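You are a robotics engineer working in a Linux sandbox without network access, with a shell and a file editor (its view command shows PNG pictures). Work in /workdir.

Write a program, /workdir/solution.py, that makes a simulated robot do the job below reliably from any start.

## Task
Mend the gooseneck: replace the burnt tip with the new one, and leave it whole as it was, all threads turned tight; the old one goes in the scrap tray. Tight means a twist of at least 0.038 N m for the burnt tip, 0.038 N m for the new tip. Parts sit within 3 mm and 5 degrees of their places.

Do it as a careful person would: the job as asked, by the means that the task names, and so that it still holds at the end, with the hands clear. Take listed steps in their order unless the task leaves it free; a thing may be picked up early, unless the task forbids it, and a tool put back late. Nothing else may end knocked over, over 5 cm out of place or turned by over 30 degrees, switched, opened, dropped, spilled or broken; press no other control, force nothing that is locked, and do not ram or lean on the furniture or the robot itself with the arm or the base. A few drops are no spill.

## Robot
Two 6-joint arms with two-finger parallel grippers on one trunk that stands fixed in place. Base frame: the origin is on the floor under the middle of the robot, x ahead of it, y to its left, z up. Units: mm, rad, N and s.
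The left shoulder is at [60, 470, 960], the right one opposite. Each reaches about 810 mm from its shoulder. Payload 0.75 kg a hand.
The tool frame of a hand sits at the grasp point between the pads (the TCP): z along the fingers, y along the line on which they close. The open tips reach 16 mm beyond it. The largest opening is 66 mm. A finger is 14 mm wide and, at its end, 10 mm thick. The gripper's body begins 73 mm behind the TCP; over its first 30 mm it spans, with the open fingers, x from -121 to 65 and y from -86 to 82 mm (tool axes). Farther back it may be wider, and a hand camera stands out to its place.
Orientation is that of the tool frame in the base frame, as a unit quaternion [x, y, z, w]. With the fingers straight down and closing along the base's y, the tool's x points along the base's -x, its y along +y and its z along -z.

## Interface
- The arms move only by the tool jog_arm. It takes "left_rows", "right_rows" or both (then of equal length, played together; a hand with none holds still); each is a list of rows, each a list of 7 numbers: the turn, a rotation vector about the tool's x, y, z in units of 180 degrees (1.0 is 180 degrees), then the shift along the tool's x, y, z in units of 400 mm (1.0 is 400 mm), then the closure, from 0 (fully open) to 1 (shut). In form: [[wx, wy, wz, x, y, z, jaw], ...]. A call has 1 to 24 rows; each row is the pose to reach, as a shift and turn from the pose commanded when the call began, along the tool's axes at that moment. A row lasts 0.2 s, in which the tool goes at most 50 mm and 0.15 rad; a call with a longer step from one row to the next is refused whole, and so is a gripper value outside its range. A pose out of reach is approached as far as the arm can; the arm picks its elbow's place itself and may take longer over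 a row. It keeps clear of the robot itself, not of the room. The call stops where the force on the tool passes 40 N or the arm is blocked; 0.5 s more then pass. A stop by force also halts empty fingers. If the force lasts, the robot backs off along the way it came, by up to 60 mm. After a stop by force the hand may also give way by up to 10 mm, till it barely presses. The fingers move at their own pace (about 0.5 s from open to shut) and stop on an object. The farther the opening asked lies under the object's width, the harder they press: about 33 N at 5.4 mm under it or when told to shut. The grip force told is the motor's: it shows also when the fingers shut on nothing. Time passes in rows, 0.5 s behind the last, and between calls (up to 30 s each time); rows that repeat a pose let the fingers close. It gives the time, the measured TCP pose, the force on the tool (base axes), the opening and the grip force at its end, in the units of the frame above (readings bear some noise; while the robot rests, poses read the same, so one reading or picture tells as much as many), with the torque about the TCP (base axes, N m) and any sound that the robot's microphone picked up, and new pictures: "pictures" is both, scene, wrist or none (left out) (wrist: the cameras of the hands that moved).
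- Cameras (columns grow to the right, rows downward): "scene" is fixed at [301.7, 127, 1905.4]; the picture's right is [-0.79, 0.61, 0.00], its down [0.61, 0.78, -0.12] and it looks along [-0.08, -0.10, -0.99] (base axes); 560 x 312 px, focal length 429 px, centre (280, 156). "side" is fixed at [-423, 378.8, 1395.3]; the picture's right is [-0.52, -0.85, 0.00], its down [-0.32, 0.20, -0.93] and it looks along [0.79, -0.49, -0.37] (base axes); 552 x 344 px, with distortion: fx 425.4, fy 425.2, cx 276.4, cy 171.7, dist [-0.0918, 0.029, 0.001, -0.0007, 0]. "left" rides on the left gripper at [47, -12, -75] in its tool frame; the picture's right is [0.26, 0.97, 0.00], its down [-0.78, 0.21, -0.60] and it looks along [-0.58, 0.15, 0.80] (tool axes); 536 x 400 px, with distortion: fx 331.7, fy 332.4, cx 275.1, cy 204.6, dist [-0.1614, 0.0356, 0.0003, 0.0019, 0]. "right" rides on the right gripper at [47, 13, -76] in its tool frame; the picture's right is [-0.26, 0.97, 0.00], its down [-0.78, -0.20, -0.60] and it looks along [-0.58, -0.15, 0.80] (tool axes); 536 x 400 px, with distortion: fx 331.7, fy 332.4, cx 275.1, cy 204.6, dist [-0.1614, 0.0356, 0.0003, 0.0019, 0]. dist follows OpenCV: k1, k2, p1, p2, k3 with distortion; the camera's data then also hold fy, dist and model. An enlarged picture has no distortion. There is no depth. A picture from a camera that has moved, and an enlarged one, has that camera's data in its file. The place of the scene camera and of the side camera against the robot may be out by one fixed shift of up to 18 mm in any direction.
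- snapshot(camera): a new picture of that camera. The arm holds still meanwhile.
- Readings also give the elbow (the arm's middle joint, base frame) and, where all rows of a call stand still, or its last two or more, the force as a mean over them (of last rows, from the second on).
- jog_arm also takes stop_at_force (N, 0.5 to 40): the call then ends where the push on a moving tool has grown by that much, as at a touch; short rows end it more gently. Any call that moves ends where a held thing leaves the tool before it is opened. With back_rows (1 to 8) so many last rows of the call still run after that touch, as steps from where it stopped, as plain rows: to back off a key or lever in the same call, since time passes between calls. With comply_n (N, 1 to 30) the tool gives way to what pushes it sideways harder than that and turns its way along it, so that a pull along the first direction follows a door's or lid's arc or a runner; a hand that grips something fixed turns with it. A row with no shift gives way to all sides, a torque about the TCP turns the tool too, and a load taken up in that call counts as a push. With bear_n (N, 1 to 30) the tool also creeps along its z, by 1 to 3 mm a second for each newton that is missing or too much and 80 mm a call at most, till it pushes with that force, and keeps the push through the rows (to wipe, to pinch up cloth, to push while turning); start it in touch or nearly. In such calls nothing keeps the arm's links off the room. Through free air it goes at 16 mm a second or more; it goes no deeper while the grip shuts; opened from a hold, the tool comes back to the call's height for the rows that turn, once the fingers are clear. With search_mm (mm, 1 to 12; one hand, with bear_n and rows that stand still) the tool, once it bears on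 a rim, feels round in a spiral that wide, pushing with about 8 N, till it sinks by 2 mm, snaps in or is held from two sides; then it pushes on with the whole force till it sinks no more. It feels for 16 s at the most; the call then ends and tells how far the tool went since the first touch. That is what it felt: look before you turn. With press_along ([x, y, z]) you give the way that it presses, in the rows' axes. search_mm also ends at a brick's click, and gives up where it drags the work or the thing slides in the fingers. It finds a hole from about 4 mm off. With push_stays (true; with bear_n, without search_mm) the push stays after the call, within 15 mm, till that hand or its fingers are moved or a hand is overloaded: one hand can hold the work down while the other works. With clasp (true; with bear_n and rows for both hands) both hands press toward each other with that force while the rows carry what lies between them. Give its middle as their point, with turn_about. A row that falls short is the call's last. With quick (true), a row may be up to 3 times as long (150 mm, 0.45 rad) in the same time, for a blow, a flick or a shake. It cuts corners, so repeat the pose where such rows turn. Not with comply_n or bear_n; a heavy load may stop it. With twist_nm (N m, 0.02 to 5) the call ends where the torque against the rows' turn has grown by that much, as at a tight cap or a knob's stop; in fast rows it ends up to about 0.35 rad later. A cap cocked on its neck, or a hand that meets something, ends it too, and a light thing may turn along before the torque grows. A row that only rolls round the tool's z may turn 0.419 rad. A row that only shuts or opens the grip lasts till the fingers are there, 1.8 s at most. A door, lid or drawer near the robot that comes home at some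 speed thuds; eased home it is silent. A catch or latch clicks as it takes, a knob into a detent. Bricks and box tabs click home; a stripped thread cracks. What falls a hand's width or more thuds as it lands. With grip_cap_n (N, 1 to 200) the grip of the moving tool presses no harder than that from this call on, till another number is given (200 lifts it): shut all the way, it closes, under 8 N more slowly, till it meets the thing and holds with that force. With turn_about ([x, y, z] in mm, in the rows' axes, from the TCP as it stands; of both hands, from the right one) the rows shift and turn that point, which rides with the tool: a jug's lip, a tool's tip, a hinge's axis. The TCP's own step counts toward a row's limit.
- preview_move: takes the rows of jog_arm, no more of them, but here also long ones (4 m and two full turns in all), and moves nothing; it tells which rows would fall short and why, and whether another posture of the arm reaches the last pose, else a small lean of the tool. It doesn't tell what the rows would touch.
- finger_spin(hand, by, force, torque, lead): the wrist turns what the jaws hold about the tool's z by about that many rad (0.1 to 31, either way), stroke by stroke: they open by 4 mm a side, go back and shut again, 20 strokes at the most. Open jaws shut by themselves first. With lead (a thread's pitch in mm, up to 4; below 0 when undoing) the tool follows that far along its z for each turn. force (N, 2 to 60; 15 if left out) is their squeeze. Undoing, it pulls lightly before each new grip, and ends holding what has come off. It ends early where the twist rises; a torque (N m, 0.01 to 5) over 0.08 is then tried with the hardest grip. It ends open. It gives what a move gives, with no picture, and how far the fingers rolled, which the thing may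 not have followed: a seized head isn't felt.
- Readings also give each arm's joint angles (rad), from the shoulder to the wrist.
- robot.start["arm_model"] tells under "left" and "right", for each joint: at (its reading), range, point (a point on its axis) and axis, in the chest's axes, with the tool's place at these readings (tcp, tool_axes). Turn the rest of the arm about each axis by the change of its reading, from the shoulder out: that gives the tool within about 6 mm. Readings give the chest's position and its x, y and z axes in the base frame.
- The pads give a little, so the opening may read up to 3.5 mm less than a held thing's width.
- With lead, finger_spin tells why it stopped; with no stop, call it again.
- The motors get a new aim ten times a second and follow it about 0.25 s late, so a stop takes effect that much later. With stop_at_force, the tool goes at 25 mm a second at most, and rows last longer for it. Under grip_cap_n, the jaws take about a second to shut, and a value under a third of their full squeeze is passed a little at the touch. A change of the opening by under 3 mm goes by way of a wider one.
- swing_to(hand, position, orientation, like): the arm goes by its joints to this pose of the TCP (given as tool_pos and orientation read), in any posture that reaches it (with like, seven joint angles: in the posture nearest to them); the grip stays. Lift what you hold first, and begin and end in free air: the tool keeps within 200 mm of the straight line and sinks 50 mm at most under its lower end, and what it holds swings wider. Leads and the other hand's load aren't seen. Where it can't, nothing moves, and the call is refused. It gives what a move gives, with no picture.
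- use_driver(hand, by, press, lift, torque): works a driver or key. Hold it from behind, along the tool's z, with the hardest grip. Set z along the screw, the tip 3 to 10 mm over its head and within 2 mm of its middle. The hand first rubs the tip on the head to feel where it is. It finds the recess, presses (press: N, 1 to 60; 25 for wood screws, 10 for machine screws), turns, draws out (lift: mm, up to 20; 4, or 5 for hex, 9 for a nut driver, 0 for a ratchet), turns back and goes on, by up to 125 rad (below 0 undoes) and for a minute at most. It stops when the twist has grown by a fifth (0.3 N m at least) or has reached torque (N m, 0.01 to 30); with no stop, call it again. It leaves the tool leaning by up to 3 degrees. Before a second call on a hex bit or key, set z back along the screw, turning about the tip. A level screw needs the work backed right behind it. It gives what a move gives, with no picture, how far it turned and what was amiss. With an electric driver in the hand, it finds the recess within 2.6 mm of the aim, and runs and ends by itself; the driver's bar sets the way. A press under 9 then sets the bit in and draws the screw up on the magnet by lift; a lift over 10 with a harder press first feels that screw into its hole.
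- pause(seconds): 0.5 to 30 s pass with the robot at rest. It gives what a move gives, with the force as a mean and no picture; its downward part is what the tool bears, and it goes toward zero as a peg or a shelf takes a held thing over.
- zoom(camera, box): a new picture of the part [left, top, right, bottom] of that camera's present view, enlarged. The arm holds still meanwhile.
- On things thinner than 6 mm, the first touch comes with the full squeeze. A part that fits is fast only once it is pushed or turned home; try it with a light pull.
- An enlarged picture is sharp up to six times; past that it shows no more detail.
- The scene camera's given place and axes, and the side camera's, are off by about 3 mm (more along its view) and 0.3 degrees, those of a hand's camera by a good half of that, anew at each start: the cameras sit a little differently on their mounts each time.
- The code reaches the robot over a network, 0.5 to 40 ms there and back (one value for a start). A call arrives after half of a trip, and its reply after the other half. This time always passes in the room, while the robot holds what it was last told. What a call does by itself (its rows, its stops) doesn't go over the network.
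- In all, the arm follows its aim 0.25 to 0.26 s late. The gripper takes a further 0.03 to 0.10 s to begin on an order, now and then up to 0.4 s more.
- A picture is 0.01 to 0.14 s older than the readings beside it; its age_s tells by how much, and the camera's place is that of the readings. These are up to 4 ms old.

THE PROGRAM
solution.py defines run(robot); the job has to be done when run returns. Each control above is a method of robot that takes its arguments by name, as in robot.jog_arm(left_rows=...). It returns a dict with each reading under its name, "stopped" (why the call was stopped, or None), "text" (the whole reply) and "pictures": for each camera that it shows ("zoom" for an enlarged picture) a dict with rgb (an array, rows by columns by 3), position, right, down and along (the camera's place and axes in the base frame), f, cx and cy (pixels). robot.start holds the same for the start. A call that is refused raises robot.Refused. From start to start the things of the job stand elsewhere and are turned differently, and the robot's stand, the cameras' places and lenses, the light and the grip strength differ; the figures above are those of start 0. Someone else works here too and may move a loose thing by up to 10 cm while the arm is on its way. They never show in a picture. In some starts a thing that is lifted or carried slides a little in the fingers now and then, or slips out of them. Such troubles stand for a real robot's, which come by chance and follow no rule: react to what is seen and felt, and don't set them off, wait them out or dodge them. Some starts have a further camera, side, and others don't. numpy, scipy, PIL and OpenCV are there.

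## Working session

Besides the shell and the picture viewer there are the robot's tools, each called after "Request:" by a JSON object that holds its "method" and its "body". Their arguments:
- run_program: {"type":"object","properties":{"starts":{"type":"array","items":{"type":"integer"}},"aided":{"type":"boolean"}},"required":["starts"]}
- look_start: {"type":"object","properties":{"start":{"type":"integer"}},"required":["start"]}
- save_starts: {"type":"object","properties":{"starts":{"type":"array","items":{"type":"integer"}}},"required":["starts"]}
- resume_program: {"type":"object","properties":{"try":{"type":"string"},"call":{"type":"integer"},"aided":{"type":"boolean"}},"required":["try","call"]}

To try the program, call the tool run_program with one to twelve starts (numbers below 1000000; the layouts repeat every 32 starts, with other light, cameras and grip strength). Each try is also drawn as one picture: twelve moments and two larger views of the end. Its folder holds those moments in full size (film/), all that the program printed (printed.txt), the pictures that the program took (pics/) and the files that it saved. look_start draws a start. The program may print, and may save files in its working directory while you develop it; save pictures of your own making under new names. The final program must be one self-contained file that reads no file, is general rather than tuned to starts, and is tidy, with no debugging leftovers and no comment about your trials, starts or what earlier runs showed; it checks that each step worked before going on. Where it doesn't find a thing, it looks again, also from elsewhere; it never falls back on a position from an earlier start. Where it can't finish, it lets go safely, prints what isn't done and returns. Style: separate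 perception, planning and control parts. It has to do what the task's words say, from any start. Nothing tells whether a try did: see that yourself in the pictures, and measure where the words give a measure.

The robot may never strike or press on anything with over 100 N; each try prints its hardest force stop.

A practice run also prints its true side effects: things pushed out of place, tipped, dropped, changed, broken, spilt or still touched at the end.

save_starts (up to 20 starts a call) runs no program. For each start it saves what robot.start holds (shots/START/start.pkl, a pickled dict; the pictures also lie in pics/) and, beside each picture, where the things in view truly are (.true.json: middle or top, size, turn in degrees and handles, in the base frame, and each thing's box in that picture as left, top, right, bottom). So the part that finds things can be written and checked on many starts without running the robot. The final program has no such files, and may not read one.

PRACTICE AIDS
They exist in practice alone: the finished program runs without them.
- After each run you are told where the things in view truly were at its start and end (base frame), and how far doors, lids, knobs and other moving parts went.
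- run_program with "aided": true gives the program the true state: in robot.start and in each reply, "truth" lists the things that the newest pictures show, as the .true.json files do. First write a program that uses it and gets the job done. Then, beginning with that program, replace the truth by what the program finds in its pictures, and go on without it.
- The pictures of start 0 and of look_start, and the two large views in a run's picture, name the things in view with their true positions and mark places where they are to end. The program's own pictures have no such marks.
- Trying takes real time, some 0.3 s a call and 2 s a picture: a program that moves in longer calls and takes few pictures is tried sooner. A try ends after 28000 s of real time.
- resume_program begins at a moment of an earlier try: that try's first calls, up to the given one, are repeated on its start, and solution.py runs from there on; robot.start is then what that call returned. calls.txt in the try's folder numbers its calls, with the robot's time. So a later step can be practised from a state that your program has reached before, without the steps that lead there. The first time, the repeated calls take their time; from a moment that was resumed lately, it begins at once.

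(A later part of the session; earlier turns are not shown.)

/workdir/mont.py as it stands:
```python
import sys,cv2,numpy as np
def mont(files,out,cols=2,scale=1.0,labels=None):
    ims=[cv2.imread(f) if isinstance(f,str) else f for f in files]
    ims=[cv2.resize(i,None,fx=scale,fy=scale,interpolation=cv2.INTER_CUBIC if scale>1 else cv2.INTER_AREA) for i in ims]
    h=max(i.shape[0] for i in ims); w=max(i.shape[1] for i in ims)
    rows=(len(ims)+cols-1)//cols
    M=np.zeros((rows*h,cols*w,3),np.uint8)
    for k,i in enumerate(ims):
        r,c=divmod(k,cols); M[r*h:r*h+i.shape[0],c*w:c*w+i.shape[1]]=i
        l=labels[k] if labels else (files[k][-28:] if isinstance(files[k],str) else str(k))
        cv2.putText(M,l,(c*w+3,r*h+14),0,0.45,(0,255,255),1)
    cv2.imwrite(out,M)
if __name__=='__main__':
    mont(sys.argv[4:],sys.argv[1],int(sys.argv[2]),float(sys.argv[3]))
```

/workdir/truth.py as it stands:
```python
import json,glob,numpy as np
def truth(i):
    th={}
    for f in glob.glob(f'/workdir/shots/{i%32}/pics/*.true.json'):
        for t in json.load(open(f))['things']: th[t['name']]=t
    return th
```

```bash
cd /workdir; python3 mont.py v/a.png 2 0.9 runs/019_start5/f298_neck0.jpg runs/019_start5/f298_neck1.jpg runs/019_start5/f307_neck0.jpg runs/019_start5/f307_neck1.jpg; cat src/a_geometry.py src/a_shapes.py src/b_view.py
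```

```text
"""Mends the gooseneck of a welding torch: nozzle off, burnt tip to the scrap tray, new tip in, nozzle on.

The arms read their own pose only to some millimetres and degrees, so the hand cameras are located
against the hole pattern of the welding table, and all parts are measured in that frame.
Units: mm, rad, N.
"""
from dataclasses import dataclass, replace
from functools import lru_cache, partial
from itertools import chain, islice
from typing import Callable

import cv2
import numpy as np
from scipy import ndimage
from scipy.optimize import least_squares
from scipy.spatial.transform import Rotation

UP = np.array([0.0, 0.0, 1.0])


class Trouble(Exception):
    """A step cannot be done."""


class Mishap(Exception):
    """A step went wrong and may be tried again."""


# ======================================================================================================
# Geometry and known shapes
# ======================================================================================================

def unit(v):
    v = np.asarray(v, float)
    return v / np.maximum(np.linalg.norm(v, axis=-1, keepdims=True), 1e-12)


def turn(vector):
    return Rotation.from_rotvec(vector).as_matrix()


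def turn_of(matrix):
    return Rotation.from_matrix(matrix).as_rotvec()


def about(axis, angle):
    """Rotation matrices about the coordinate axis 0, 1 or 2."""
    i, j = (axis + 1) % 3, (axis + 2) % 3
    R = np.zeros(np.shape(angle) + (3, 3))
    R[..., axis, axis] = 1
    R[..., i, i] = R[..., j, j] = np.cos(angle)
    R[..., j, i], R[..., i, j] = np.sin(angle), -np.sin(angle)
    return R


def pose(rotation=np.eye(3), position=(0.0, 0.0, 0.0)):
    result = np.eye(4)
    result[:3, :3], result[:3, 3] = rotation, position
    return result


def inverse(T):
    return pose(T[:3, :3].T, -T[:3, :3].T @ T[:3, 3])


def moved(T, shift):
    return pose(T[:3, :3], T[:3, 3] + shift)


def apply(T, points):
    return np.asarray(points, float) @ T[:3, :3].T + T[:3, 3]


def level(angle):
    return np.array([np.cos(angle), np.sin(angle), 0.0])


def axis_frame(foot, axis):
    """A frame at the foot of a round part, z along it; y is level."""
    axis = unit(axis)
    side = np.cross(UP, axis)
    side = unit(side) if np.linalg.norm(side) > 1e-6 else np.array([0.0, 1.0, 0.0])
    return pose(np.c_[np.cross(side, axis), side, axis], foot)


def lean_of(frame):
    """Angle between a frame's z and the vertical."""
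    return np.arccos(np.clip(frame[2, 2], -1, 1))


def mesh(*axes):
    return np.stack(np.meshgrid(*axes), -1)


def grid(x, y, z=0.0):
    """All points with these coordinates, as a list."""
    return mesh(*map(np.atleast_1d, (x, y, z))).reshape(-1, 3).astype(float)


def spread(reach, step):
    """Evenly spaced values from -reach to reach."""
    return step * np.arange(-round(reach / step), round(reach / step) + 1)


def ramp(value, low, high):
    return np.clip((value - low) / (high - low), 0, 1)


def finger_sections(opening, side):
    """Corners of one finger's cross-sections from its end to the gripper's body, in the tool frame."""
    back = np.arange(0.0, 90.0, 5.0)[:, None, None]
    x = np.array([-1.3, 8.5, 8.5, -1.3])[:, None] + back * np.array([-0.41, 0.184, 0.184, -0.41])[:, None]
    y = np.array([0.0, 0.0, 1.4, 1.4])[:, None] + back * np.array([0.0, 0.0, 0.484, 0.484])[:, None]
    return np.concatenate([x, side * (opening / 2 + y), 16.0 - back + 0 * x], -1)
@dataclass(frozen=True, eq=False)
class Shape:
    """A round part: its radius over the height above its foot, and the circles that show as edges."""
    heights: tuple
    radii: tuple
    rims: tuple

    @property
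    def length(self):
        return self.heights[-1]

    @property
    def width(self):
        return 2 * max(self.radii)

    def radius(self, height):
        return np.interp(height, self.heights, self.radii, left=0, right=0)

    def middle(self, frame):
        return apply(frame, [0, 0, self.length / 2])

    def surface(self, frame, step=4.0):
        angle, height = mesh(np.arange(0, 2 * np.pi, 2 * step / self.width),
                             np.linspace(0, self.length, int(self.length / step) + 2)).reshape(-1, 2).T
        return apply(frame, around(angle, self.radius(height), height))

    def outline(self, frame, eye):
        """Points and tangents of the edges that are seen from the eye."""
        eye, step = apply(inverse(frame), eye), self.length / 48
        height = np.arange(step / 2, self.length, step)
        radius = self.radius(height)
        slope = (self.radius(height + 0.01) - self.radius(height - 0.01)) / 0.02
        cosine = (radius + slope * (eye[2] - height)) / max(np.hypot(*eye[:2]), 1e-6)
        height, radius, slope, cosine = (a[abs(cosine) < 1] for a in (height, radius, slope, cosine))
        flanks = [np.arctan2(eye[1], eye[0]) + side * np.arccos(cosine) for side in (-1, 1)]
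        points, tangents = [around(a, radius, height) for a in flanks], [around(a, slope, 1.0) for a in flanks]
        for height, radius in self.rims:
            angle = np.linspace(0, 2 * np.pi, int(6 * radius / step) + 4)[1:]
            points.append(around(angle, radius, height))
            tangents.append(around(angle + np.pi / 2, 1.0, 0.0))
        points, tangents = np.concatenate(points), unit(np.concatenate(tangents))
        sight = points[:, None] + unit(eye - points)[:, None] * np.geomspace(0.5, self.length, 14)[:, None]
        seen = (np.hypot(sight[..., 0], sight[..., 1]) > self.radius(sight[..., 2]) - 0.05).all(1)
        return apply(frame, points[seen]), tangents[seen] @ frame[:3, :3].T


def around(angle, radius, height):
    return np.stack(np.broadcast_arrays(radius * np.cos(angle), radius * np.sin(angle), height), -1)


TIP = Shape((0, 2.0, 2.1, 8.1, 8.2, 29.1, 36.3), (3, 3, 3.85, 3.85, 5.2, 5.2, 3.05), ((0, 3), (8.3, 5.15), (36.3, 3.1)))
NOZZLE = Shape((0, 46, 65.1), (12, 12, 6.1), ((0.4, 12), (65.1, 6.1), (65.1, 4.05)))

# The gooseneck in its own frame: origin on the table under the nozzle, y along the neck.
PLATE_SIZE, PLATE_MIDDLE = np.array([102.0, 154.0]), np.array([-21.0, 42.0, 8.0])
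CLAMP_TOP = np.array([0.0, 92.0, 52.0])
NOZZLE_SEAT, TIP_SEAT, SOCKET_TOP = 92.3, 118.2, 126.2
TRAY_SIZE, TRAY_HEIGHT, TRAY_FLOOR = np.array([100.0, 75.0]), 24.0, 4.0
# ======================================================================================================
# Perception: pictures
# ======================================================================================================

class View:
    """A picture with its lens and its pose; for a hand camera also where its fingers hide the room."""

    def __init__(self, picture, T=None):
        self.rgb = np.ascontiguousarray(picture["rgb"]).astype(np.float32)
        self.size = np.array(self.rgb.shape[1::-1])
        self.focal = np.array([picture["f"], picture.get("fy", picture["f"])])
        self.centre = np.array([picture["cx"], picture["cy"]]) - 0.5
        self.dist = np.array(picture.get("dist", np.zeros(5)), float)
        axes = Rotation.from_matrix(np.c_[picture["right"], picture["down"], picture["along"]]).as_matrix()
        self.T = pose(axes, picture["position"]) if T is None else T
        self.clear = np.ones(self.rgb.shape[:2], np.float32)

    @property
    def eye(self):
        return self.T[:3, 3]

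    def scale(self, point):
        """Pixels per millimetre at a point."""
        return self.focal[0] / max((point - self.eye) @ self.T[:3, 2], 1.0)

    def project(self, points, T=None):
        T = self.T if T is None else T
        local = (np.asarray(points, float) - T[:3, 3]) @ T[:3, :3]
        depth = np.maximum(local[..., 2], 1e-3)
        x, y = local[..., 0] / depth, local[..., 1] / depth
        r = np.minimum(x * x + y * y, 2.0)
        k1, k2, p1, p2, _ = self.dist
        k = 1 + k1 * r + k2 * r * r
        bent = [x * k + 2 * p1 * x * y + p2 * (r + 2 * x * x), y * k + p1 * (r + 2 * y * y) + 2 * p2 * x * y]
        return np.stack(bent, -1) * self.focal + self.centre

    def rays(self, pixels):
        matrix = np.array([[self.focal[0], 0, self.centre[0]], [0, self.focal[1], self.centre[1]], [0, 0, 1]])
        flat = cv2.undistortPointsIter(np.asarray(pixels, float).reshape(-1, 1, 2), matrix, self.dist,
                                       None, None, (3, 30, 1e-9)).reshape(-1, 2)
        return np.c_[flat, np.ones(len(flat))] @ self.T[:3, :3].T

    def on_plane(self, pixels, z):
        rays = self.rays(pixels)
        return self.eye + rays * ((z - self.eye[2]) / rays[:, 2])[:, None]

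    def hide(self, points, margin=3):
        """Marks the outline of a convex body as hiding the room."""
        pixels = self.project(points[(points - self.eye) @ self.T[:3, 2] > 8])
        outline = cv2.convexHull(np.clip(pixels, -5000, 5000).astype(np.int32))
        cv2.fillConvexPoly(self.clear, outline, 0)
        cv2.polylines(self.clear, [outline], True, 0, 2 * margin)

    def shows(self, points):
        return sample(self.clear, self.project(points)) > 0.99

    def plan(self, image, area, z):
        """An image of this view laid flat on the plane at height z, and where that plane is seen."""
        pixels = self.project(area.points(z))
        return sample(image, pixels), sample(self.clear, pixels) > 0.99


def sample(image, pixels):
    """Bilinear values of an image at any array of pixels; zero outside it."""
    flat = np.clip(pixels.reshape(-1, 2), -9, 30000).astype(np.float32)
    padded = np.zeros((-(-max(len(flat), 1) // 1024) * 1024, 2), np.float32)
    padded[:len(flat)] = flat
    values = cv2.remap(image, padded.reshape(-1, 1024, 2), None, cv2.INTER_LINEAR)
    return values.reshape(len(padded), *image.shape[2:])[:len(flat)].reshape(*pixels.shape[:-1], *image.shape[2:])


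@dataclass
class Area:
    """A level rectangle, cut into square cells."""
    low: np.ndarray
    high: np.ndarray
    step: float

    @classmethod
    def around(cls, point, half, step):
        return cls(np.asarray(point)[:2] - half, np.asarray(point)[:2] + half, step)

    def points(self, z):
        flat = mesh(*(np.arange(a, b, self.step) for a, b in zip(self.low, self.high)))
        return np.dstack([flat, np.full(flat.shape[:2], z)])

    def cells(self, points):
        return (np.asarray(points)[..., :2] - self.low) / self.step

    def place(self, row, column):
        return self.low + self.step * np.stack([column, row], -1)


def peaks(score, spacing, least):
    """Rows and columns of the local maxima of an image, the best first."""
    rows, columns = np.nonzero((score == ndimage.maximum_filter(score, int(spacing))) & (score > least))
    order = np.argsort(-score[rows, columns])
    return rows[order], columns[order]
```

View /workdir/v/a.png

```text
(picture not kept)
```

```bash
cd /workdir; cat src/c_table.py src/d_edges.py src/e_things.py
```

```text
# ======================================================================================================
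# Perception: the table's hole pattern as the frame of reference
# ======================================================================================================

HOLE_PITCH = 50.0
HOLE_RIM = 8.6


@dataclass
class Table:
    z: float
    origin: np.ndarray
    yaw: float

    def in_pitches(self, points):
        return (np.asarray(points)[..., :2] - self.origin) @ about(2, self.yaw)[:2, :2] / HOLE_PITCH

    def at(self, pitches):
        flat = self.origin + HOLE_PITCH * np.asarray(pitches) @ about(2, self.yaw)[:2, :2].T
        return np.concatenate([flat, np.full(flat.shape[:-1] + (1,), self.z)], -1)

    def nearest_hole(self, points):
        return self.at(np.round(self.in_pitches(points)))


def log_grey(view):
    return np.log(cv2.cvtColor(view.rgb, cv2.COLOR_RGB2GRAY) + 12)


def find_table(view, ahead):
    """Height, turn and origin of the hole pattern, from its two strongest waves in the overhead picture."""
    grey = log_grey(view)
    busy = np.minimum(abs(cv2.GaussianBlur(grey, (0, 0), 0.7) - cv2.medianBlur(grey, 5)), 0.25)
    area = Area.around(ahead, 640, 2.5)
    flat, seen = view.plan(busy, area, ahead[2])
    flat = (flat - flat[seen].mean()) * seen
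    xs, ys = (np.arange(low, high, area.step) - middle for low, high, middle in zip(area.low, area.high, ahead))

    def waves(yaws, pitches):
        k = 2j * np.pi * np.stack([np.cos(yaws), np.sin(yaws)]) / pitches
        return np.array([((np.exp(np.outer(ky, ys)) @ flat) * np.exp(np.outer(kx, xs))).sum(1)
                         for kx, ky in (k, (-k[1], k[0]))])

    yaw, pitch = 0.0, 52.0
    for yaw_span, pitch_span, count in ((np.pi / 4, 12, 60), (0.04, 0.6, 15), (0.006, 0.1, 9)):
        options = mesh(yaw + np.linspace(-yaw_span, yaw_span, count),
                       pitch + np.linspace(-pitch_span, pitch_span, count)).reshape(-1, 2)
        sums = waves(*options.T)
        best = abs(sums).prod(0).argmax()
        yaw, pitch = options[best]
    hole = ahead[:2] + about(2, yaw)[:2, :2] @ np.angle(sums[:, best]) * pitch / (2 * np.pi)
    scale = HOLE_PITCH / pitch
    return Table(view.eye[2] + (ahead[2] - view.eye[2]) * scale, view.eye[:2] + (hole - view.eye[:2]) * scale, yaw)


def find_holes(view, table):
    """Pixels of ring-shaped things as large as a hole, and how clearly each shows."""
    height = view.eye[2] - table.z
    area = Area.around(view.eye, 1.6 * height, 1.0)
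    flat, seen = view.plan(log_grey(view), area, table.z)
    gy, gx = np.gradient(cv2.GaussianBlur(flat, (0, 0), 0.6))
    strength = gx * gx + gy * gy + 0.06 ** 2
    x, y = np.moveaxis(mesh(np.arange(-12.0, 13), np.arange(-12.0, 13)), -1, 0)
    radius = np.hypot(x, y) + 1e-6
    ring = np.exp(-0.5 * ((radius - HOLE_RIM) / 0.7) ** 2)
    ring /= ring.sum() * radius ** 2
    score = (cv2.filter2D((gx * gx - gy * gy) / strength, -1, ring * (x * x - y * y))
             + cv2.filter2D(2 * gx * gy / strength, -1, ring * 2 * x * y))
    score *= cv2.erode(seen.astype(np.uint8), np.ones((16, 16), np.uint8))
    rows, columns = peaks(score, 20, 0.22)
    return view.project(area.points(table.z)[rows, columns]), score[rows, columns]


def refit_camera(view, misfit, scale):
    """Moves the view's pose so that misfit(pose) gets small, and returns what is left of it."""
    first = view.T

    def changed(x):
        return pose(turn(x[:3] / 300) @ first[:3, :3], first[:3, 3] + x[3:])

    result = least_squares(lambda x: np.r_[misfit(changed(x)), 0.02 * x], np.zeros(6), loss="cauchy", f_scale=scale)
    view.T = changed(result.x)
    return result.fun[:-6]


def align_roughly(view, table):
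    """Corrects a camera pose that is up to 8 degrees and half a pitch off. Tells whether it could."""
    pixels, weights = find_holes(view, table)
    if len(pixels) < 6:
        return False
    angles = np.radians(np.arange(-8, 8.1, 1.0))
    tilts = turn(np.c_[mesh(angles, angles).reshape(-1, 2), np.zeros(len(angles) ** 2)])
    rays = np.einsum("kij,nj->kni", tilts, view.rays(pixels))
    ground = (rays[..., 0] + 1j * rays[..., 1]) / -rays[..., 2]
    options = []
    for yaw in np.radians(np.arange(-7.5, 7.6, 1.5)):
        for height in view.eye[2] - table.z + np.arange(-45, 46, 5.0):
            phase = ground * np.exp(1j * (yaw - table.yaw)) * height * 2 * np.pi / HOLE_PITCH
            sums = np.array([np.exp(1j * phase.real) @ weights, np.exp(1j * phase.imag) @ weights])
            k = abs(sums).sum(0).argmax()
            options.append((abs(sums[:, k]).sum(), k, yaw, height, -np.angle(sums[:, k]) / (2 * np.pi)))
    _, k, yaw, height, fraction = max(options, key=lambda option: option[0])
    below = table.at(fraction + np.round(table.in_pitches(view.eye) - fraction))
    view.T = pose(about(2, yaw) @ tilts[k] @ view.T[:3, :3], below + height * UP)
    for gate in (7, 3):
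        found = view.on_plane(pixels, table.z)
        holes = table.nearest_hole(found)
        near = np.linalg.norm(holes - found, axis=1) < gate
        if near.sum() < 6:
            return False
        refit_camera(view, lambda T: ((view.project(holes[near], T) - pixels[near]) * weights[near, None]).ravel(), 0.5)
    return True


def align_finely(view, table):
    """Fits the camera pose to the bright far rims of the holes. Tells whether enough of them agree."""
    grey = cv2.resize(cv2.cvtColor(view.rgb, cv2.COLOR_RGB2GRAY), None, fx=3, fy=3, interpolation=cv2.INTER_CUBIC)
    grey = cv2.GaussianBlur(grey, (0, 0), 1.0)
    holes = table.at(np.round(table.in_pitches(view.eye)) + mesh(np.arange(-14, 15), np.arange(-14, 15)).reshape(-1, 2))
    away = holes - view.eye
    angle = np.arctan2(away[:, 1], away[:, 0])[:, None] + np.radians(np.arange(-75, 76, 15))
    outward = np.stack([np.cos(angle), np.sin(angle), 0 * angle], -1).reshape(-1, 3)
    rims = np.repeat(holes, angle.shape[1], 0) + HOLE_RIM * outward - UP
    usable = view.shows(rims) & (unit(rims - view.eye)[:, 2] < -0.42)
    rims, tangents = rims[usable], np.cross(UP, outward[usable])
    for span in (4, 2.5, 1.5, 1, 1):
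        pixels, normals = across(view, rims, tangents)
        steps = np.arange(-span - 2, span + 2.01, 0.25)
        profile = sample(grey, (pixels[:, None] + steps[:, None] * normals[:, None]) * 3 + 1)
        ridge = (profile[:, 8:-8] - np.maximum(profile[:, :-16], profile[:, 16:])) / (profile[:, 8:-8] + 20)
        offset, strength = best_peak(profile[:, 7:-7], steps[7:-7], ridge)
        good = strength > 0.15
        if good.sum() < 40:
            return False
        weight = np.minimum(strength[good], 0.5) * 2
        left = refit_camera(view, lambda T: weight * (((view.project(rims[good], T) - pixels[good])
                                                      * normals[good]).sum(1) - offset[good]), 0.2 * span)
    view.quality = (good.sum(), len(good), np.median(abs(left / weight)))
    return np.median(abs(left / weight)) < 0.2


def across(view, points, tangents, T=None):
    """Pixels of points on curves, and the curves' normals in the picture."""
    pixels = view.project(points, T)
    along = view.project(points + 0.05 * tangents, T) - pixels
    return pixels, unit(along[..., ::-1] * [1, -1])


def best_peak(profile, steps, merit):
    """For each row of profiles: the place of the inner local maximum with the most merit, and that merit."""
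    is_peak = (profile[:, 1:-1] >= profile[:, :-2]) & (profile[:, 1:-1] > profile[:, 2:])
    merit = np.where(is_peak, merit, 0)
    rows, best = np.arange(len(profile)), merit.argmax(1)
    before, top, after = (profile[rows, best + k] for k in range(3))
    shift = 0.5 * (before - after) / np.minimum(before - 2 * top + after, -1e-6)
    return steps[best + 1] + np.clip(shift, -1, 1) * (steps[1] - steps[0]), merit[rows, best]
# ======================================================================================================
# Perception: fitting outlines to edges
# ======================================================================================================

class Edges:
    """Colour gradients of a view."""

    def __init__(self, view, blur=0.8):
        tones = cv2.GaussianBlur(np.sqrt(view.rgb + 4) * 16, (0, 0), blur)
        self.dx, self.dy = cv2.Sobel(tones, cv2.CV_32F, 1, 0) / 8, cv2.Sobel(tones, cv2.CV_32F, 0, 1) / 8
        self.dx, self.dy = self.dx * view.clear[..., None], self.dy * view.clear[..., None]
        xx, yy, xy = ((a * b).mean(-1) for a, b in ((self.dx, self.dx), (self.dy, self.dy), (self.dx, self.dy)))
        self.direction = np.dstack([xx - yy, 2 * xy]) / (xx + yy + (4 / blur) ** 2)[..., None]

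    def agreement(self, pixels, normals):
        """From 1 where a clear edge lies across the normal to -1 where one lies along it."""
        x, y = normals[..., 0], normals[..., 1]
        return (sample(self.direction, pixels) * np.stack([x * x - y * y, 2 * x * y], -1)).sum(-1)

    def profile(self, pixels, normals, steps):
        """Strength of edges that lie across the normals, at the given steps along them."""
        at = pixels[:, None] + steps[:, None] * normals[:, None]
        dx, dy = sample(self.dx, at), sample(self.dy, at)
        nx, ny = normals[:, None, :1], normals[:, None, 1:]
        crossing = np.sqrt(((dx * nx + dy * ny) ** 2).mean(-1))
        return np.maximum(crossing - np.sqrt(((dx * ny - dy * nx) ** 2).mean(-1)), 0)

    def nearest(self, pixels, normals, span):
        """Offset of the likeliest edge within span pixels of each point, and its weight."""
        steps = np.linspace(-span, span, max(13, int(4 * span) + 1))
        profile = self.profile(pixels, normals, steps)
        inner = profile[:, 1:-1]
        merit = inner / (inner.max(1, keepdims=True) + 2) * np.exp(-(steps[1:-1] / span) ** 2)
        return best_peak(profile, steps, merit)


def finger_edges(opening):
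    """Points and tangents of those edges of the two fingers that the hand camera sees."""
    outer, inner, flank = np.array([[0.182, 0.484, -1], [0.184, 0.113, -1], [-0.409, 0.113, -1]])
    a, b, c, d = np.array([[8.47, -0.09, 15.8], [-1.27, -0.27, 15.33], [8.55, 1.36, 15.82], [2.09, 1.77, -1.74]])
    lines = [(c, c + 28 * outer), (a, a + 34 * inner), (a, b), (b, b + 40 * flank),
             (d, d + 20 * inner), (d, d + 24 * flank)]
    runs = [np.linspace(p, q, int(np.linalg.norm(q - p)) + 2)[1:-1] for p, q in lines]
    points = np.concatenate(runs) + [0, opening / 2, 0]
    tangents = np.concatenate([unit(np.gradient(run, axis=0)) for run in runs])
    return np.r_[points, points * [1, -1, 1]], np.r_[tangents, tangents * [1, -1, 1]]


def find_mount(view, rough, opening):
    """The hand camera's pose in the tool frame, from how it sees the open fingers."""
    points, tangents = finger_edges(opening)
    edges = Edges(view)
    pixels, normals = across(view, points, tangents, rough)
    slopes = np.array([((view.project(points, moved(rough, step)) - pixels) * normals).sum(1) for step in np.eye(3)])
    profile = edges.profile(pixels, normals, np.arange(-40, 40.1, 0.5))[::2]
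    shifts = mesh(np.arange(-6, 6.1, 0.25), np.arange(-6, 6.1, 0.25), np.arange(-7, 7.1, 0.5)).reshape(-1, 3)
    shifts = shifts @ rough[:3, :3].T
    index = np.clip(np.rint((shifts @ slopes[:, ::2] + 40) * 2).astype(np.int16), 0, profile.shape[1] - 1)
    mount = moved(rough, shifts[(profile / (profile + 3))[np.arange(len(profile)), index].mean(1).argmax()])
    for span in (3, 2, 2):
        pixels, normals = across(view, points, tangents, mount)
        offset, weight = edges.nearest(pixels, normals, span)
        fit = least_squares(lambda x: weight * (((view.project(points, moved(mount, x)) - pixels) * normals).sum(1)
                                                - offset), np.zeros(3), loss="cauchy", f_scale=0.4)
        mount = moved(mount, fit.x)
    return mount
# ======================================================================================================
# Perception: finding things
# ======================================================================================================

def tints(view):
    """Logarithms of red over green and of green over blue, and the brightness of red."""
    rgb = cv2.GaussianBlur(view.rgb, (0, 0), 0.6)
    log = np.log(rgb + 8)
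    return log[..., 0] - log[..., 1], log[..., 1] - log[..., 2], rgb[..., 0]


def yellow(view):
    warm, green, _ = tints(view)
    return ramp(green, 0.25, 0.38) * ramp(green - 1.6 * warm, 0, 0.12)


def red(view):
    warm, green, bright = tints(view)
    return ramp(warm, 0.28, 0.42) * ramp(0.45 * warm - green, 0, 0.1) * ramp(bright, 45, 75)


def copper(view):
    warm, green, bright = tints(view)
    return ramp(warm, 0.24, 0.42) * ramp(green - 0.4 * warm, 0, 0.12) * ramp(bright, 30, 70)


def soot(view):
    warm, green, bright = tints(view)
    return ramp(warm, 0.1, 0.2) * ramp(warm - green, -0.12, 0) * ramp(green - 0.2 * warm, 0, 0.06) * ramp(bright, 130, 90)


def steel(view):
    warm, green, bright = tints(view)
    return ramp(np.hypot(warm, green), 0.3, 0.15) * ramp(bright, 45, 80) * ramp(bright, 254, 235)


def find_rectangle(view, image, near, reach, size):
    """The level frame at the height of near in which a rectangle covers the image's bright patch best.

    Also gives the share of the rectangle that is seen bright.
    """
    yaw = 0.0
    for step, turns in ((4.0, spread(np.pi / 2, 0.087)), (1.0, spread(0.1, 0.0125))):
        area = Area.around(near, reach + max(size), step)
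        flat, seen = view.plan(image, area, near[2])
        cells = mesh(*[spread(0.8 * max(size), step)] * 2)
        options = []
        for angle in yaw + turns:
            outside = (abs(cells @ about(2, angle)[:2, :2]) - size / 2).max(-1)
            inside = ramp(outside, step / 2, -step / 2)
            kernel = (inside - ramp(outside, 0, step) * (outside < 12)) * step ** 2 / size.prod()
            score = cv2.filter2D((1.3 * flat - 0.3) * seen, -1, kernel, borderType=cv2.BORDER_CONSTANT)
            options.append((score.max(), angle, area.place(*np.unravel_index(score.argmax(), score.shape))))
        _, yaw, place = max(options, key=lambda option: option[0])
        near, reach = np.r_[place, near[2]], 0.0
    frame = pose(about(2, yaw), near)
    inner = apply(frame, grid(spread(size[0] / 2 - 4, 3), spread(size[1] / 2 - 4, 3)))
    return frame, (sample(image, view.project(inner)) * view.shows(inner)).mean()


def find_gooseneck(view, table, near, reach):
    """The gooseneck's frame, from its yellow plate and the dark clamp on it; None if it is not seen."""
    image = yellow(view)
    plate, share = find_rectangle(view, image, np.r_[near[:2], table.z + PLATE_MIDDLE[2]], reach, PLATE_SIZE)
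    frames = [plate @ pose(about(2, angle)) @ pose(position=-PLATE_MIDDLE) for angle in (0, np.pi)]
    clamp = CLAMP_TOP + grid(spread(18, 3), spread(18, 3))
    return min(frames, key=lambda T: sample(image, view.project(apply(T, clamp))).mean()) if share > 0.35 else None


def find_tray(view, table, near, reach):
    """The frame on the table under the middle of the red tray; None if it is not seen."""
    frame, share = find_rectangle(view, red(view), np.r_[near[:2], table.z + TRAY_HEIGHT / 2], reach, TRAY_SIZE)
    return moved(frame, -TRAY_HEIGHT / 2 * UP) if share > 0.55 else None


def find_bare_squares(view, table, near):
    """Middles of the squares between four holes on which nothing lies."""
    area = Area.around(near, 450, 1.0)
    flat, seen = view.plan(cv2.GaussianBlur(log_grey(view), (0, 0), 1.0), area, table.z)
    busy = np.hypot(*np.gradient(flat)).astype(np.float32)
    squares = table.at(np.round(table.in_pitches(near)) + grid(spread(7, 1), spread(7, 1))[:, :2] + 0.5)
    offsets = grid(spread(25, 2.5), spread(25, 2.5))
    to_hole = np.linalg.norm(abs(offsets[:, :2]) - HOLE_PITCH / 2, axis=1)
    cells = area.cells(squares[:, None] + offsets @ about(2, table.yaw).T)
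    values = sample(busy, cells)
    smooth = np.percentile(values[:, to_hole > 18], 96, axis=1) < 0.05
    holed = np.percentile(values[:, to_hole < 12], 85, axis=1) > 0.08
    return squares[smooth & holed & (sample(seen.astype(np.float32), cells).min(1) > 0)]


def find_clutter(view, table, near):
    """Frames and sizes of the larger coloured things on the table, other than plate and tray."""
    warm, green, bright = tints(view)
    area = Area.around(near, 450, 2.0)
    image = ramp(np.hypot(warm, green), 0.15, 0.25) * ramp(bright, 90, 130) * (1 - yellow(view)) * (1 - red(view))
    patches = ndimage.binary_opening(view.plan(image, area, table.z + 30)[0] > 0.5, np.ones((7, 7)))
    outlines = cv2.findContours(patches.astype(np.uint8), cv2.RETR_EXTERNAL, cv2.CHAIN_APPROX_SIMPLE)[0]
    boxes = [cv2.minAreaRect(outline) for outline in outlines if cv2.contourArea(outline) > 200]
    return [(pose(about(2, np.radians(angle)), np.r_[area.place(row, column), table.z]), area.step * np.array(size))
            for (column, row), size, angle in boxes]


class RoundFinder:
    """Finds a round part in a few views that share one frame of reference."""

    def __init__(self, views, shape, colour):
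        self.views, self.shape = views, shape
        self.colours = [colour(view) * view.clear for view in views]
        self.known_edges = {}

    def edges(self, view, blur):
        blur = round(max(blur, 0.75) * 4) / 4
        if (view, blur) not in self.known_edges:
            self.known_edges[view, blur] = Edges(view, blur)
        return self.known_edges[view, blur]

    def search(self, frames, shifts, blur):
        """Each frame under the shift that suits outline and colour best, with a score; the best first."""
        options = []
        for frame in frames:
            score = 0
            for view, colour in zip(self.views, self.colours):
                points, tangents = (a[::2] for a in self.shape.outline(frame, view.eye))
                edges = self.edges(view, blur * view.scale(self.shape.middle(frame)))
                score += edges.agreement(view.project(points + shifts[:, None]), across(view, points, tangents)[1]).mean(1)
                inner = (points[::2] + self.shape.middle(frame) * 0.4) / 1.4
                score += 0.5 * sample(colour, view.project(inner + shifts[:, None])).mean(1)
            options.append((score.max() / len(self.views), moved(frame, shifts[score.argmax()])))
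        return sorted(options, key=lambda option: -option[0])

    def resting(self, middle, ground):
        """The part standing and lying in all directions, with its middle on the first view's ray to a point."""
        view, shape = self.views[0], self.shape
        standing, lying = (view.on_plane(view.project(middle), ground + size / 2)[0] for size in (shape.length, shape.width))
        return [pose(position=standing - shape.length / 2 * UP)] + [
            axis_frame(lying - shape.length / 2 * level(angle), level(angle)) for angle in np.radians(range(0, 360, 15))]

    def candidates(self, table, near, reach, accept):
        """Middles of the likeliest places in the first view, the best first."""
        area = Area.around(near, reach, 1.5)
        flat = self.views[0].plan(self.colours[0], area, table.z + self.shape.width / 2)[0]
        blur = 0.3 * self.shape.width / area.step
        blobs = cv2.GaussianBlur(flat, (0, 0), blur) - 0.8 * cv2.GaussianBlur(flat, (0, 0), 4 * blur)
        seeds = area.points(table.z + self.shape.width / 2)[peaks(blobs, 5 * blur, 0.08)]
        steps = spread(self.shape.length / 4, self.shape.length / 24)
        options = [self.search(self.resting(seed, table.z), grid(steps, steps), 0.8)[0]
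                   for seed in [seed for seed in seeds if accept(seed)][:12]]
        return [self.shape.middle(frame) for score, frame in sorted(options, key=lambda o: -o[0]) if score > 0.3]

    def measure(self, middle, table):
        """The frame in which the part rests near a point, from two views; None if it is not there."""
        coarse, fine = spread(10, 2), spread(2.4, 0.8)
        rough = self.search(self.resting(middle, table.z), grid(coarse, coarse, [0, 4, 8]), 1.0)
        frames = [frame @ swivel for _, frame in rough[:4] for swivel in self.swivels(frame, UP, 0.09)]
        fits = [self.fit(frame, np.eye(3), [3, 3, 3, 0.1, 0.1, 0.1])
                for _, frame in self.search(frames, grid(fine, fine, fine), 0.4)[:3]]
        frame, share = max(fits, key=lambda fit: fit[1])
        return frame if share > 0.5 else None

    def swivels(self, frame, axis, reach):
        """Turns of the part about an axis through its middle, in its own frame."""
        middle = pose(position=self.shape.length / 2 * UP)
        return [middle @ pose(turn(angle * axis @ frame[:3, :3])) @ inverse(middle) for angle in spread(reach, 0.087)]

    def fit(self, frame, axes, doubt):
        """Fits the frame to the edges; doubt is how far it may shift along the axes and turn about them.

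        Also gives the share of the outline on which edges were found.
        """
        basis, doubt = pose(axes, self.shape.middle(frame)), np.array(doubt)

        def change(x):
            return basis @ pose(turn(x[3:] * doubt[3:]), x[:3] * doubt[:3]) @ inverse(basis)

        def misfit(x):
            return np.concatenate([weight * ((view.project(apply(change(x), points)) * normals).sum(1) - aim)
                                   for view, points, normals, aim, weight in found] + [0.3 * x])

        x = np.zeros(6)
        for span in (2.0, 2.0, 1.2, 0.8, 0.5, 0.5):
            found, hits = [], []
            for view in self.views:
                scale = view.scale(basis[:3, 3])
                points, tangents = self.shape.outline(change(x) @ frame, view.eye)
                shown = view.shows(points)
                pixels, normals = across(view, points[shown], tangents[shown])
                offset, weight = self.edges(view, 0.25 * span * scale).nearest(pixels, normals, max(span * scale, 1.5))
                found.append((view, apply(inverse(change(x)), points[shown]), normals,
                              (pixels * normals).sum(1) + offset, weight / scale / span))
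                hits.append(((weight > 0.4) & (abs(offset) < max(0.25 * scale, 0.6))).sum() / max(len(offset), 60))
            x = least_squares(misfit, x, loss="cauchy", f_scale=0.25).x
        return change(x) @ frame, np.mean(hits)
```

```bash
cd /workdir; cat t_data.py t_plan.py dev.py; grep -n "roll\|free\|TRAY\|tray\|==" runs/019_start5/trace.txt | cut -c1-200
```

```text
from sol import *
import pickle,mont,glob,os
from truth import truth
np.set_printoptions(precision=2,suppress=True,linewidth=200)
def replay(run,tb=None):
    "aligned snapshot and zoom views in the true frame"
    log=pickle.load(open(f'runs/{run}/log.pkl','rb'))
    class R: pass
    r=R(); r.start=log[0][2]; tb=tb or Table(850.,np.zeros(2),0.); H={s:Hand(r,s,tb) for s in('left','right')}; out=[]
    for name,kw,rep in log[1:]:
        for s,h in H.items():
            if s+'_joint angles' in rep: h.read(rep)
        if kw.get('camera') in H:
            h=H[kw['camera']]
            if name=='snapshot': r.snapshot=lambda camera,rep=rep:rep; last=h.look()
            else: out.append((last,h.picture(rep['pictures']['zoom'])))
    return out
def draw(v,shape,F,col=(0,255,0),im=None):
    im=v.rgb[...,::-1].astype(np.uint8).copy() if im is None else im
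    for p in v.project(shape.outline(F,v.eye)[0]): cv2.circle(im,(int(p[0]*16),int(p[1]*16)),12,col,-1,cv2.LINE_AA,4)
    return im
if __name__=='__main__':
    D={}
    for r in (33,36,39,41,42,43,54,57): D[r]=replay(f'018_start{r}')
    pickle.dump(D,open('d018.pkl','wb'))
from t_data import *
import sys,time
class R: pass
def setup(i):
    r=R(); r.start=pickle.load(open(f'shots/{i}/start.pkl','rb')); t=truth(i); tb=Table(850.,np.zeros(2),0.)
    sc=Scout.__new__(Scout); sc.hands=[]
    for s in('left','right'):
        h=Hand.__new__(Hand); h.side=s; h.kin=Kinematics(r.start,s); h.errors=np.zeros(9); h.reading=PARKED; h.opening=66; h.located=True; h.held=None
        h.mount=inverse(h.kin.forward(h.kin.angles(r.start[s+'_joint angles'])))@View(r.start['pictures'][s]).T; sc.hands.append(h)
    G=pose(position=np.r_[t['push-on nozzle']['centre'][:2],850]); j=Job.__new__(Job)
    j.nozzle=Part("nozzle",NOZZLE,steel,NOZZLE_SEAT,30.,moved(G,92*UP),True); j.burnt_tip=Part("b",TIP,soot,TIP_SEAT,21.,moved(G,118*UP),True)
    c=np.array(t['new tip']['centre']); ax={6:level(0.3),11:level(0),22:level(.14),17:unit([0,-1,.13])}.get(i,UP)
    if i==6: ax=level(float(os.environ.get('A6',0)))
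    j.new_tip=Part("n",TIP,copper,TIP_SEAT,21.,axis_frame(c-18.15*ax,ax),True)
    sq=grid(np.arange(275,520,50),np.arange(G[1,3]-125,400,50),850)
    room=Room(tb,G,sq,[(pose(about(2,.09),G[:3,3]+[210,50,0]),np.array([30,266.]))],[j.nozzle,j.burnt_tip,j.new_tip])
    if 'scrap tray' in t: room.tray=pose(about(2,np.radians(t['scrap tray']['yaw'])),np.r_[t['scrap tray']['centre'][:2],850])
    room.bare_squares=sq[room.obstacles().to_solids(sq+2*UP)>22]
    j.new_tip.frame=room.bedded(j.new_tip,j.new_tip.frame)
    sc.room=j.room=room; j.scout=sc; j.hand=sc.nearest_hand(G[:3,3]); j.handler=Handler(sc); return j
def desc(s): return 'NONE' if not s else 'c%.1f l%.0f r%.1f'%(s.cost,180-np.degrees(lean_of(s.tool)),s.joints[5])
if __name__=='__main__':
  for i in map(int,sys.argv[1:]) if sys.argv[1:] else range(32):
    j=setup(i); h=j.hand; room=j.room; N=j.nozzle; T=j.new_tip; t0=time.time(); o=[i,h.side[0]]
    st=lambda h,p:(lambda hold:Planner(h,room,p).place(p,hold,j.handler.standing(p)))
    g=Planner(h,room,N,j.burnt_tip).grasp(N,st(h,N)); hold=inverse(g.tool)@N.frame; p=st(h,N)(hold); N.frame=p.tool@hold
    o+=['noz',desc(g),'spot',(N.frame[:2,3]-room.gooseneck[:2,3]).astype(int),'screw l%.1f'%(180-np.degrees(lean_of(j.screwing_stop(0).tool)))]
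    room.parts=[N,T]; hp=[x for x in j.scout.hands if x is not h][0]
    use=lambda hold: hold[2,2]<-np.cos(.07) and j.screwing_stop(0)
    la=lambda h2:(lambda hold:Planner(h2,room,T).place(T,hold,j.handler.lying(T,h)))
    for nm,hh,goal in (('use',h,use),('stand',h,st(h,T)),('hstand',hp,st(hp,T)),('lay',h,la(h)),('hlay',hp,la(hp))):
        g=Planner(hh,room,T).grasp(T,goal)
        if g: o+=['tip',nm,desc(g),'->',desc(goal(inverse(g.tool)@T.frame))]; break
    else: o+=['TIP FAILS']
    print(*o,'%.1fs'%(time.time()-t0),flush=True)
import pickle,numpy as np
np.set_printoptions(precision=1,suppress=True,linewidth=220)
class Logged:
    def __init__(s,robot):
        s._r=robot; s.start=robot.start; s.Refused=robot.Refused; s.log=[('start',{},robot.start)]
    def __getattr__(s,name):
        def f(**kw):
            r=getattr(s._r,name)(**kw); s.log.append((name,kw,r)); return r
        return f
    def save(s): pickle.dump(s.log,open('log.pkl','wb'))
1:  0   0.0 == survey real 1
7: 14  18.0 tray [ 65.  207.   -0.1] ax[ 0.   0.  57.3] squares 39 clutter 1
11: 20  27.4 == take_nozzle_off real 35
25: 43  62.9 == unscrew_burnt_tip real 76
29: 52  79.1 roll -4/0.00 at [  1.2  -0.4 147.1] F [1.5 2.4 1.1]
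30: 54  81.8 free False 1.8
32: 56  86.2 roll 3/0.02 at [  0.8   0.5 148.3] F [2.6 4.4 1.7]
35: 60  92.1 roll -10/0.00 at [ -0.1  -0.7 146.8] F [-2.2 -2.8  1.2]
36: 62  94.5 free False 0.9
38: 64  98.9 roll 7/-0.02 at [ -0.3  -0.9 147.7] F [2.7 3.3 2.3]
41: 71 108.7 roll -8/0.01 at [  0.7  -0.6 146.3] F [-1.1 -1.3  0.5]
42: 73 111.2 free False 0.9
44: 75 115.6 roll 8/-0.01 at [ -0.2  -0.5 147.5] F [2.4 4.2 2. ]
46: 78 120.2 roll -10/0.00 at [  0.5  -0.3 147.4] F [1.3 0.5 3.1]
47: 80 122.6 free False 0.4
49: 82 127.0 roll 4/-0.01 at [  0.4  -0.3 148.7] F [0.5 2.1 0.7]
52: 86 132.9 roll -4/-0.05 at [  0.3  -0.5 146.5] F [-0.8 -1.5 -0.6]
53: 87 134.0 free True 5.4
55: 90 136.1 == scrap_burnt_tip real 139
69:120 181.0 TRAY MOVED [ 79.  219.   -0.1] ax[ 0.   0.  57.3]
72:129 194.3 tray [ 65.  207.   -0.1] ax[ 0.   0.  57.3] squares 39 clutter 1
75:133 201.2 TRAY MOVED [ 79.  219.   -0.1] ax[ 0.   0.  57.3]
83:148 227.8 == screw_new_tip_in real 229
95:176 272.1 roll 10/0.01 at [  0.9   0.1 146.9] F [-0.4 -2.2  9.1]
96:178 274.6 free False 0.7
98:180 279.2 roll -4/0.02 at [  0.1   0.3 148.5] F [ 1.7  1.  -0.2]
101:192 289.9 roll 12/-0.01 8/-0.01 7/0.02 6/0.04 7/-0.01 10/0.02 7/-0.01 6/0.03 8/0.01 at [  1.   -0.3 145.2] F [ 0.6 -0.1 -0.2]
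103:194 294.4 roll -8/-0.01 at [  1.   -0.6 145.8] F [-0.5 -2.4 -1.8]
106:205 303.6 roll 10/-0.01 6/0.00 9/0.01 9/0.01 7/0.01 12/0.02 9/-0.01 6/-0.02 8/0.03 at [ -0.3  -0.3 145.3] F [ 0.1 -0.5  0.4]
108:207 308.1 roll -8/-0.04 at [  0.5   0.1 146.3] F [-1.2 -1.9 -1.1]
111:222 322.8 roll 12/-0.02 9/-0.01 9/0.04 13/0.00 5/0.04 12/0.00 9/-0.01 6/0.04 7/-0.01 at [  0.3  -0.9 144.8] F [-0.7 -1.2  0.3]
113:224 327.5 roll -8/0.05 at [  0.9  -0.  145.7] F [ 1.1  1.6 -0.2]
116:236 338.1 roll 7/-0.03 4/0.00 4/0.04 20/0.16 19/0.11 20/0.18 21/0.19 22/0.16 20/0.17 at [  0.4   0.2 146.3] F [ 1.6  2.6 -0.2]
121:244 348.4 == put_nozzle_on real 336
```

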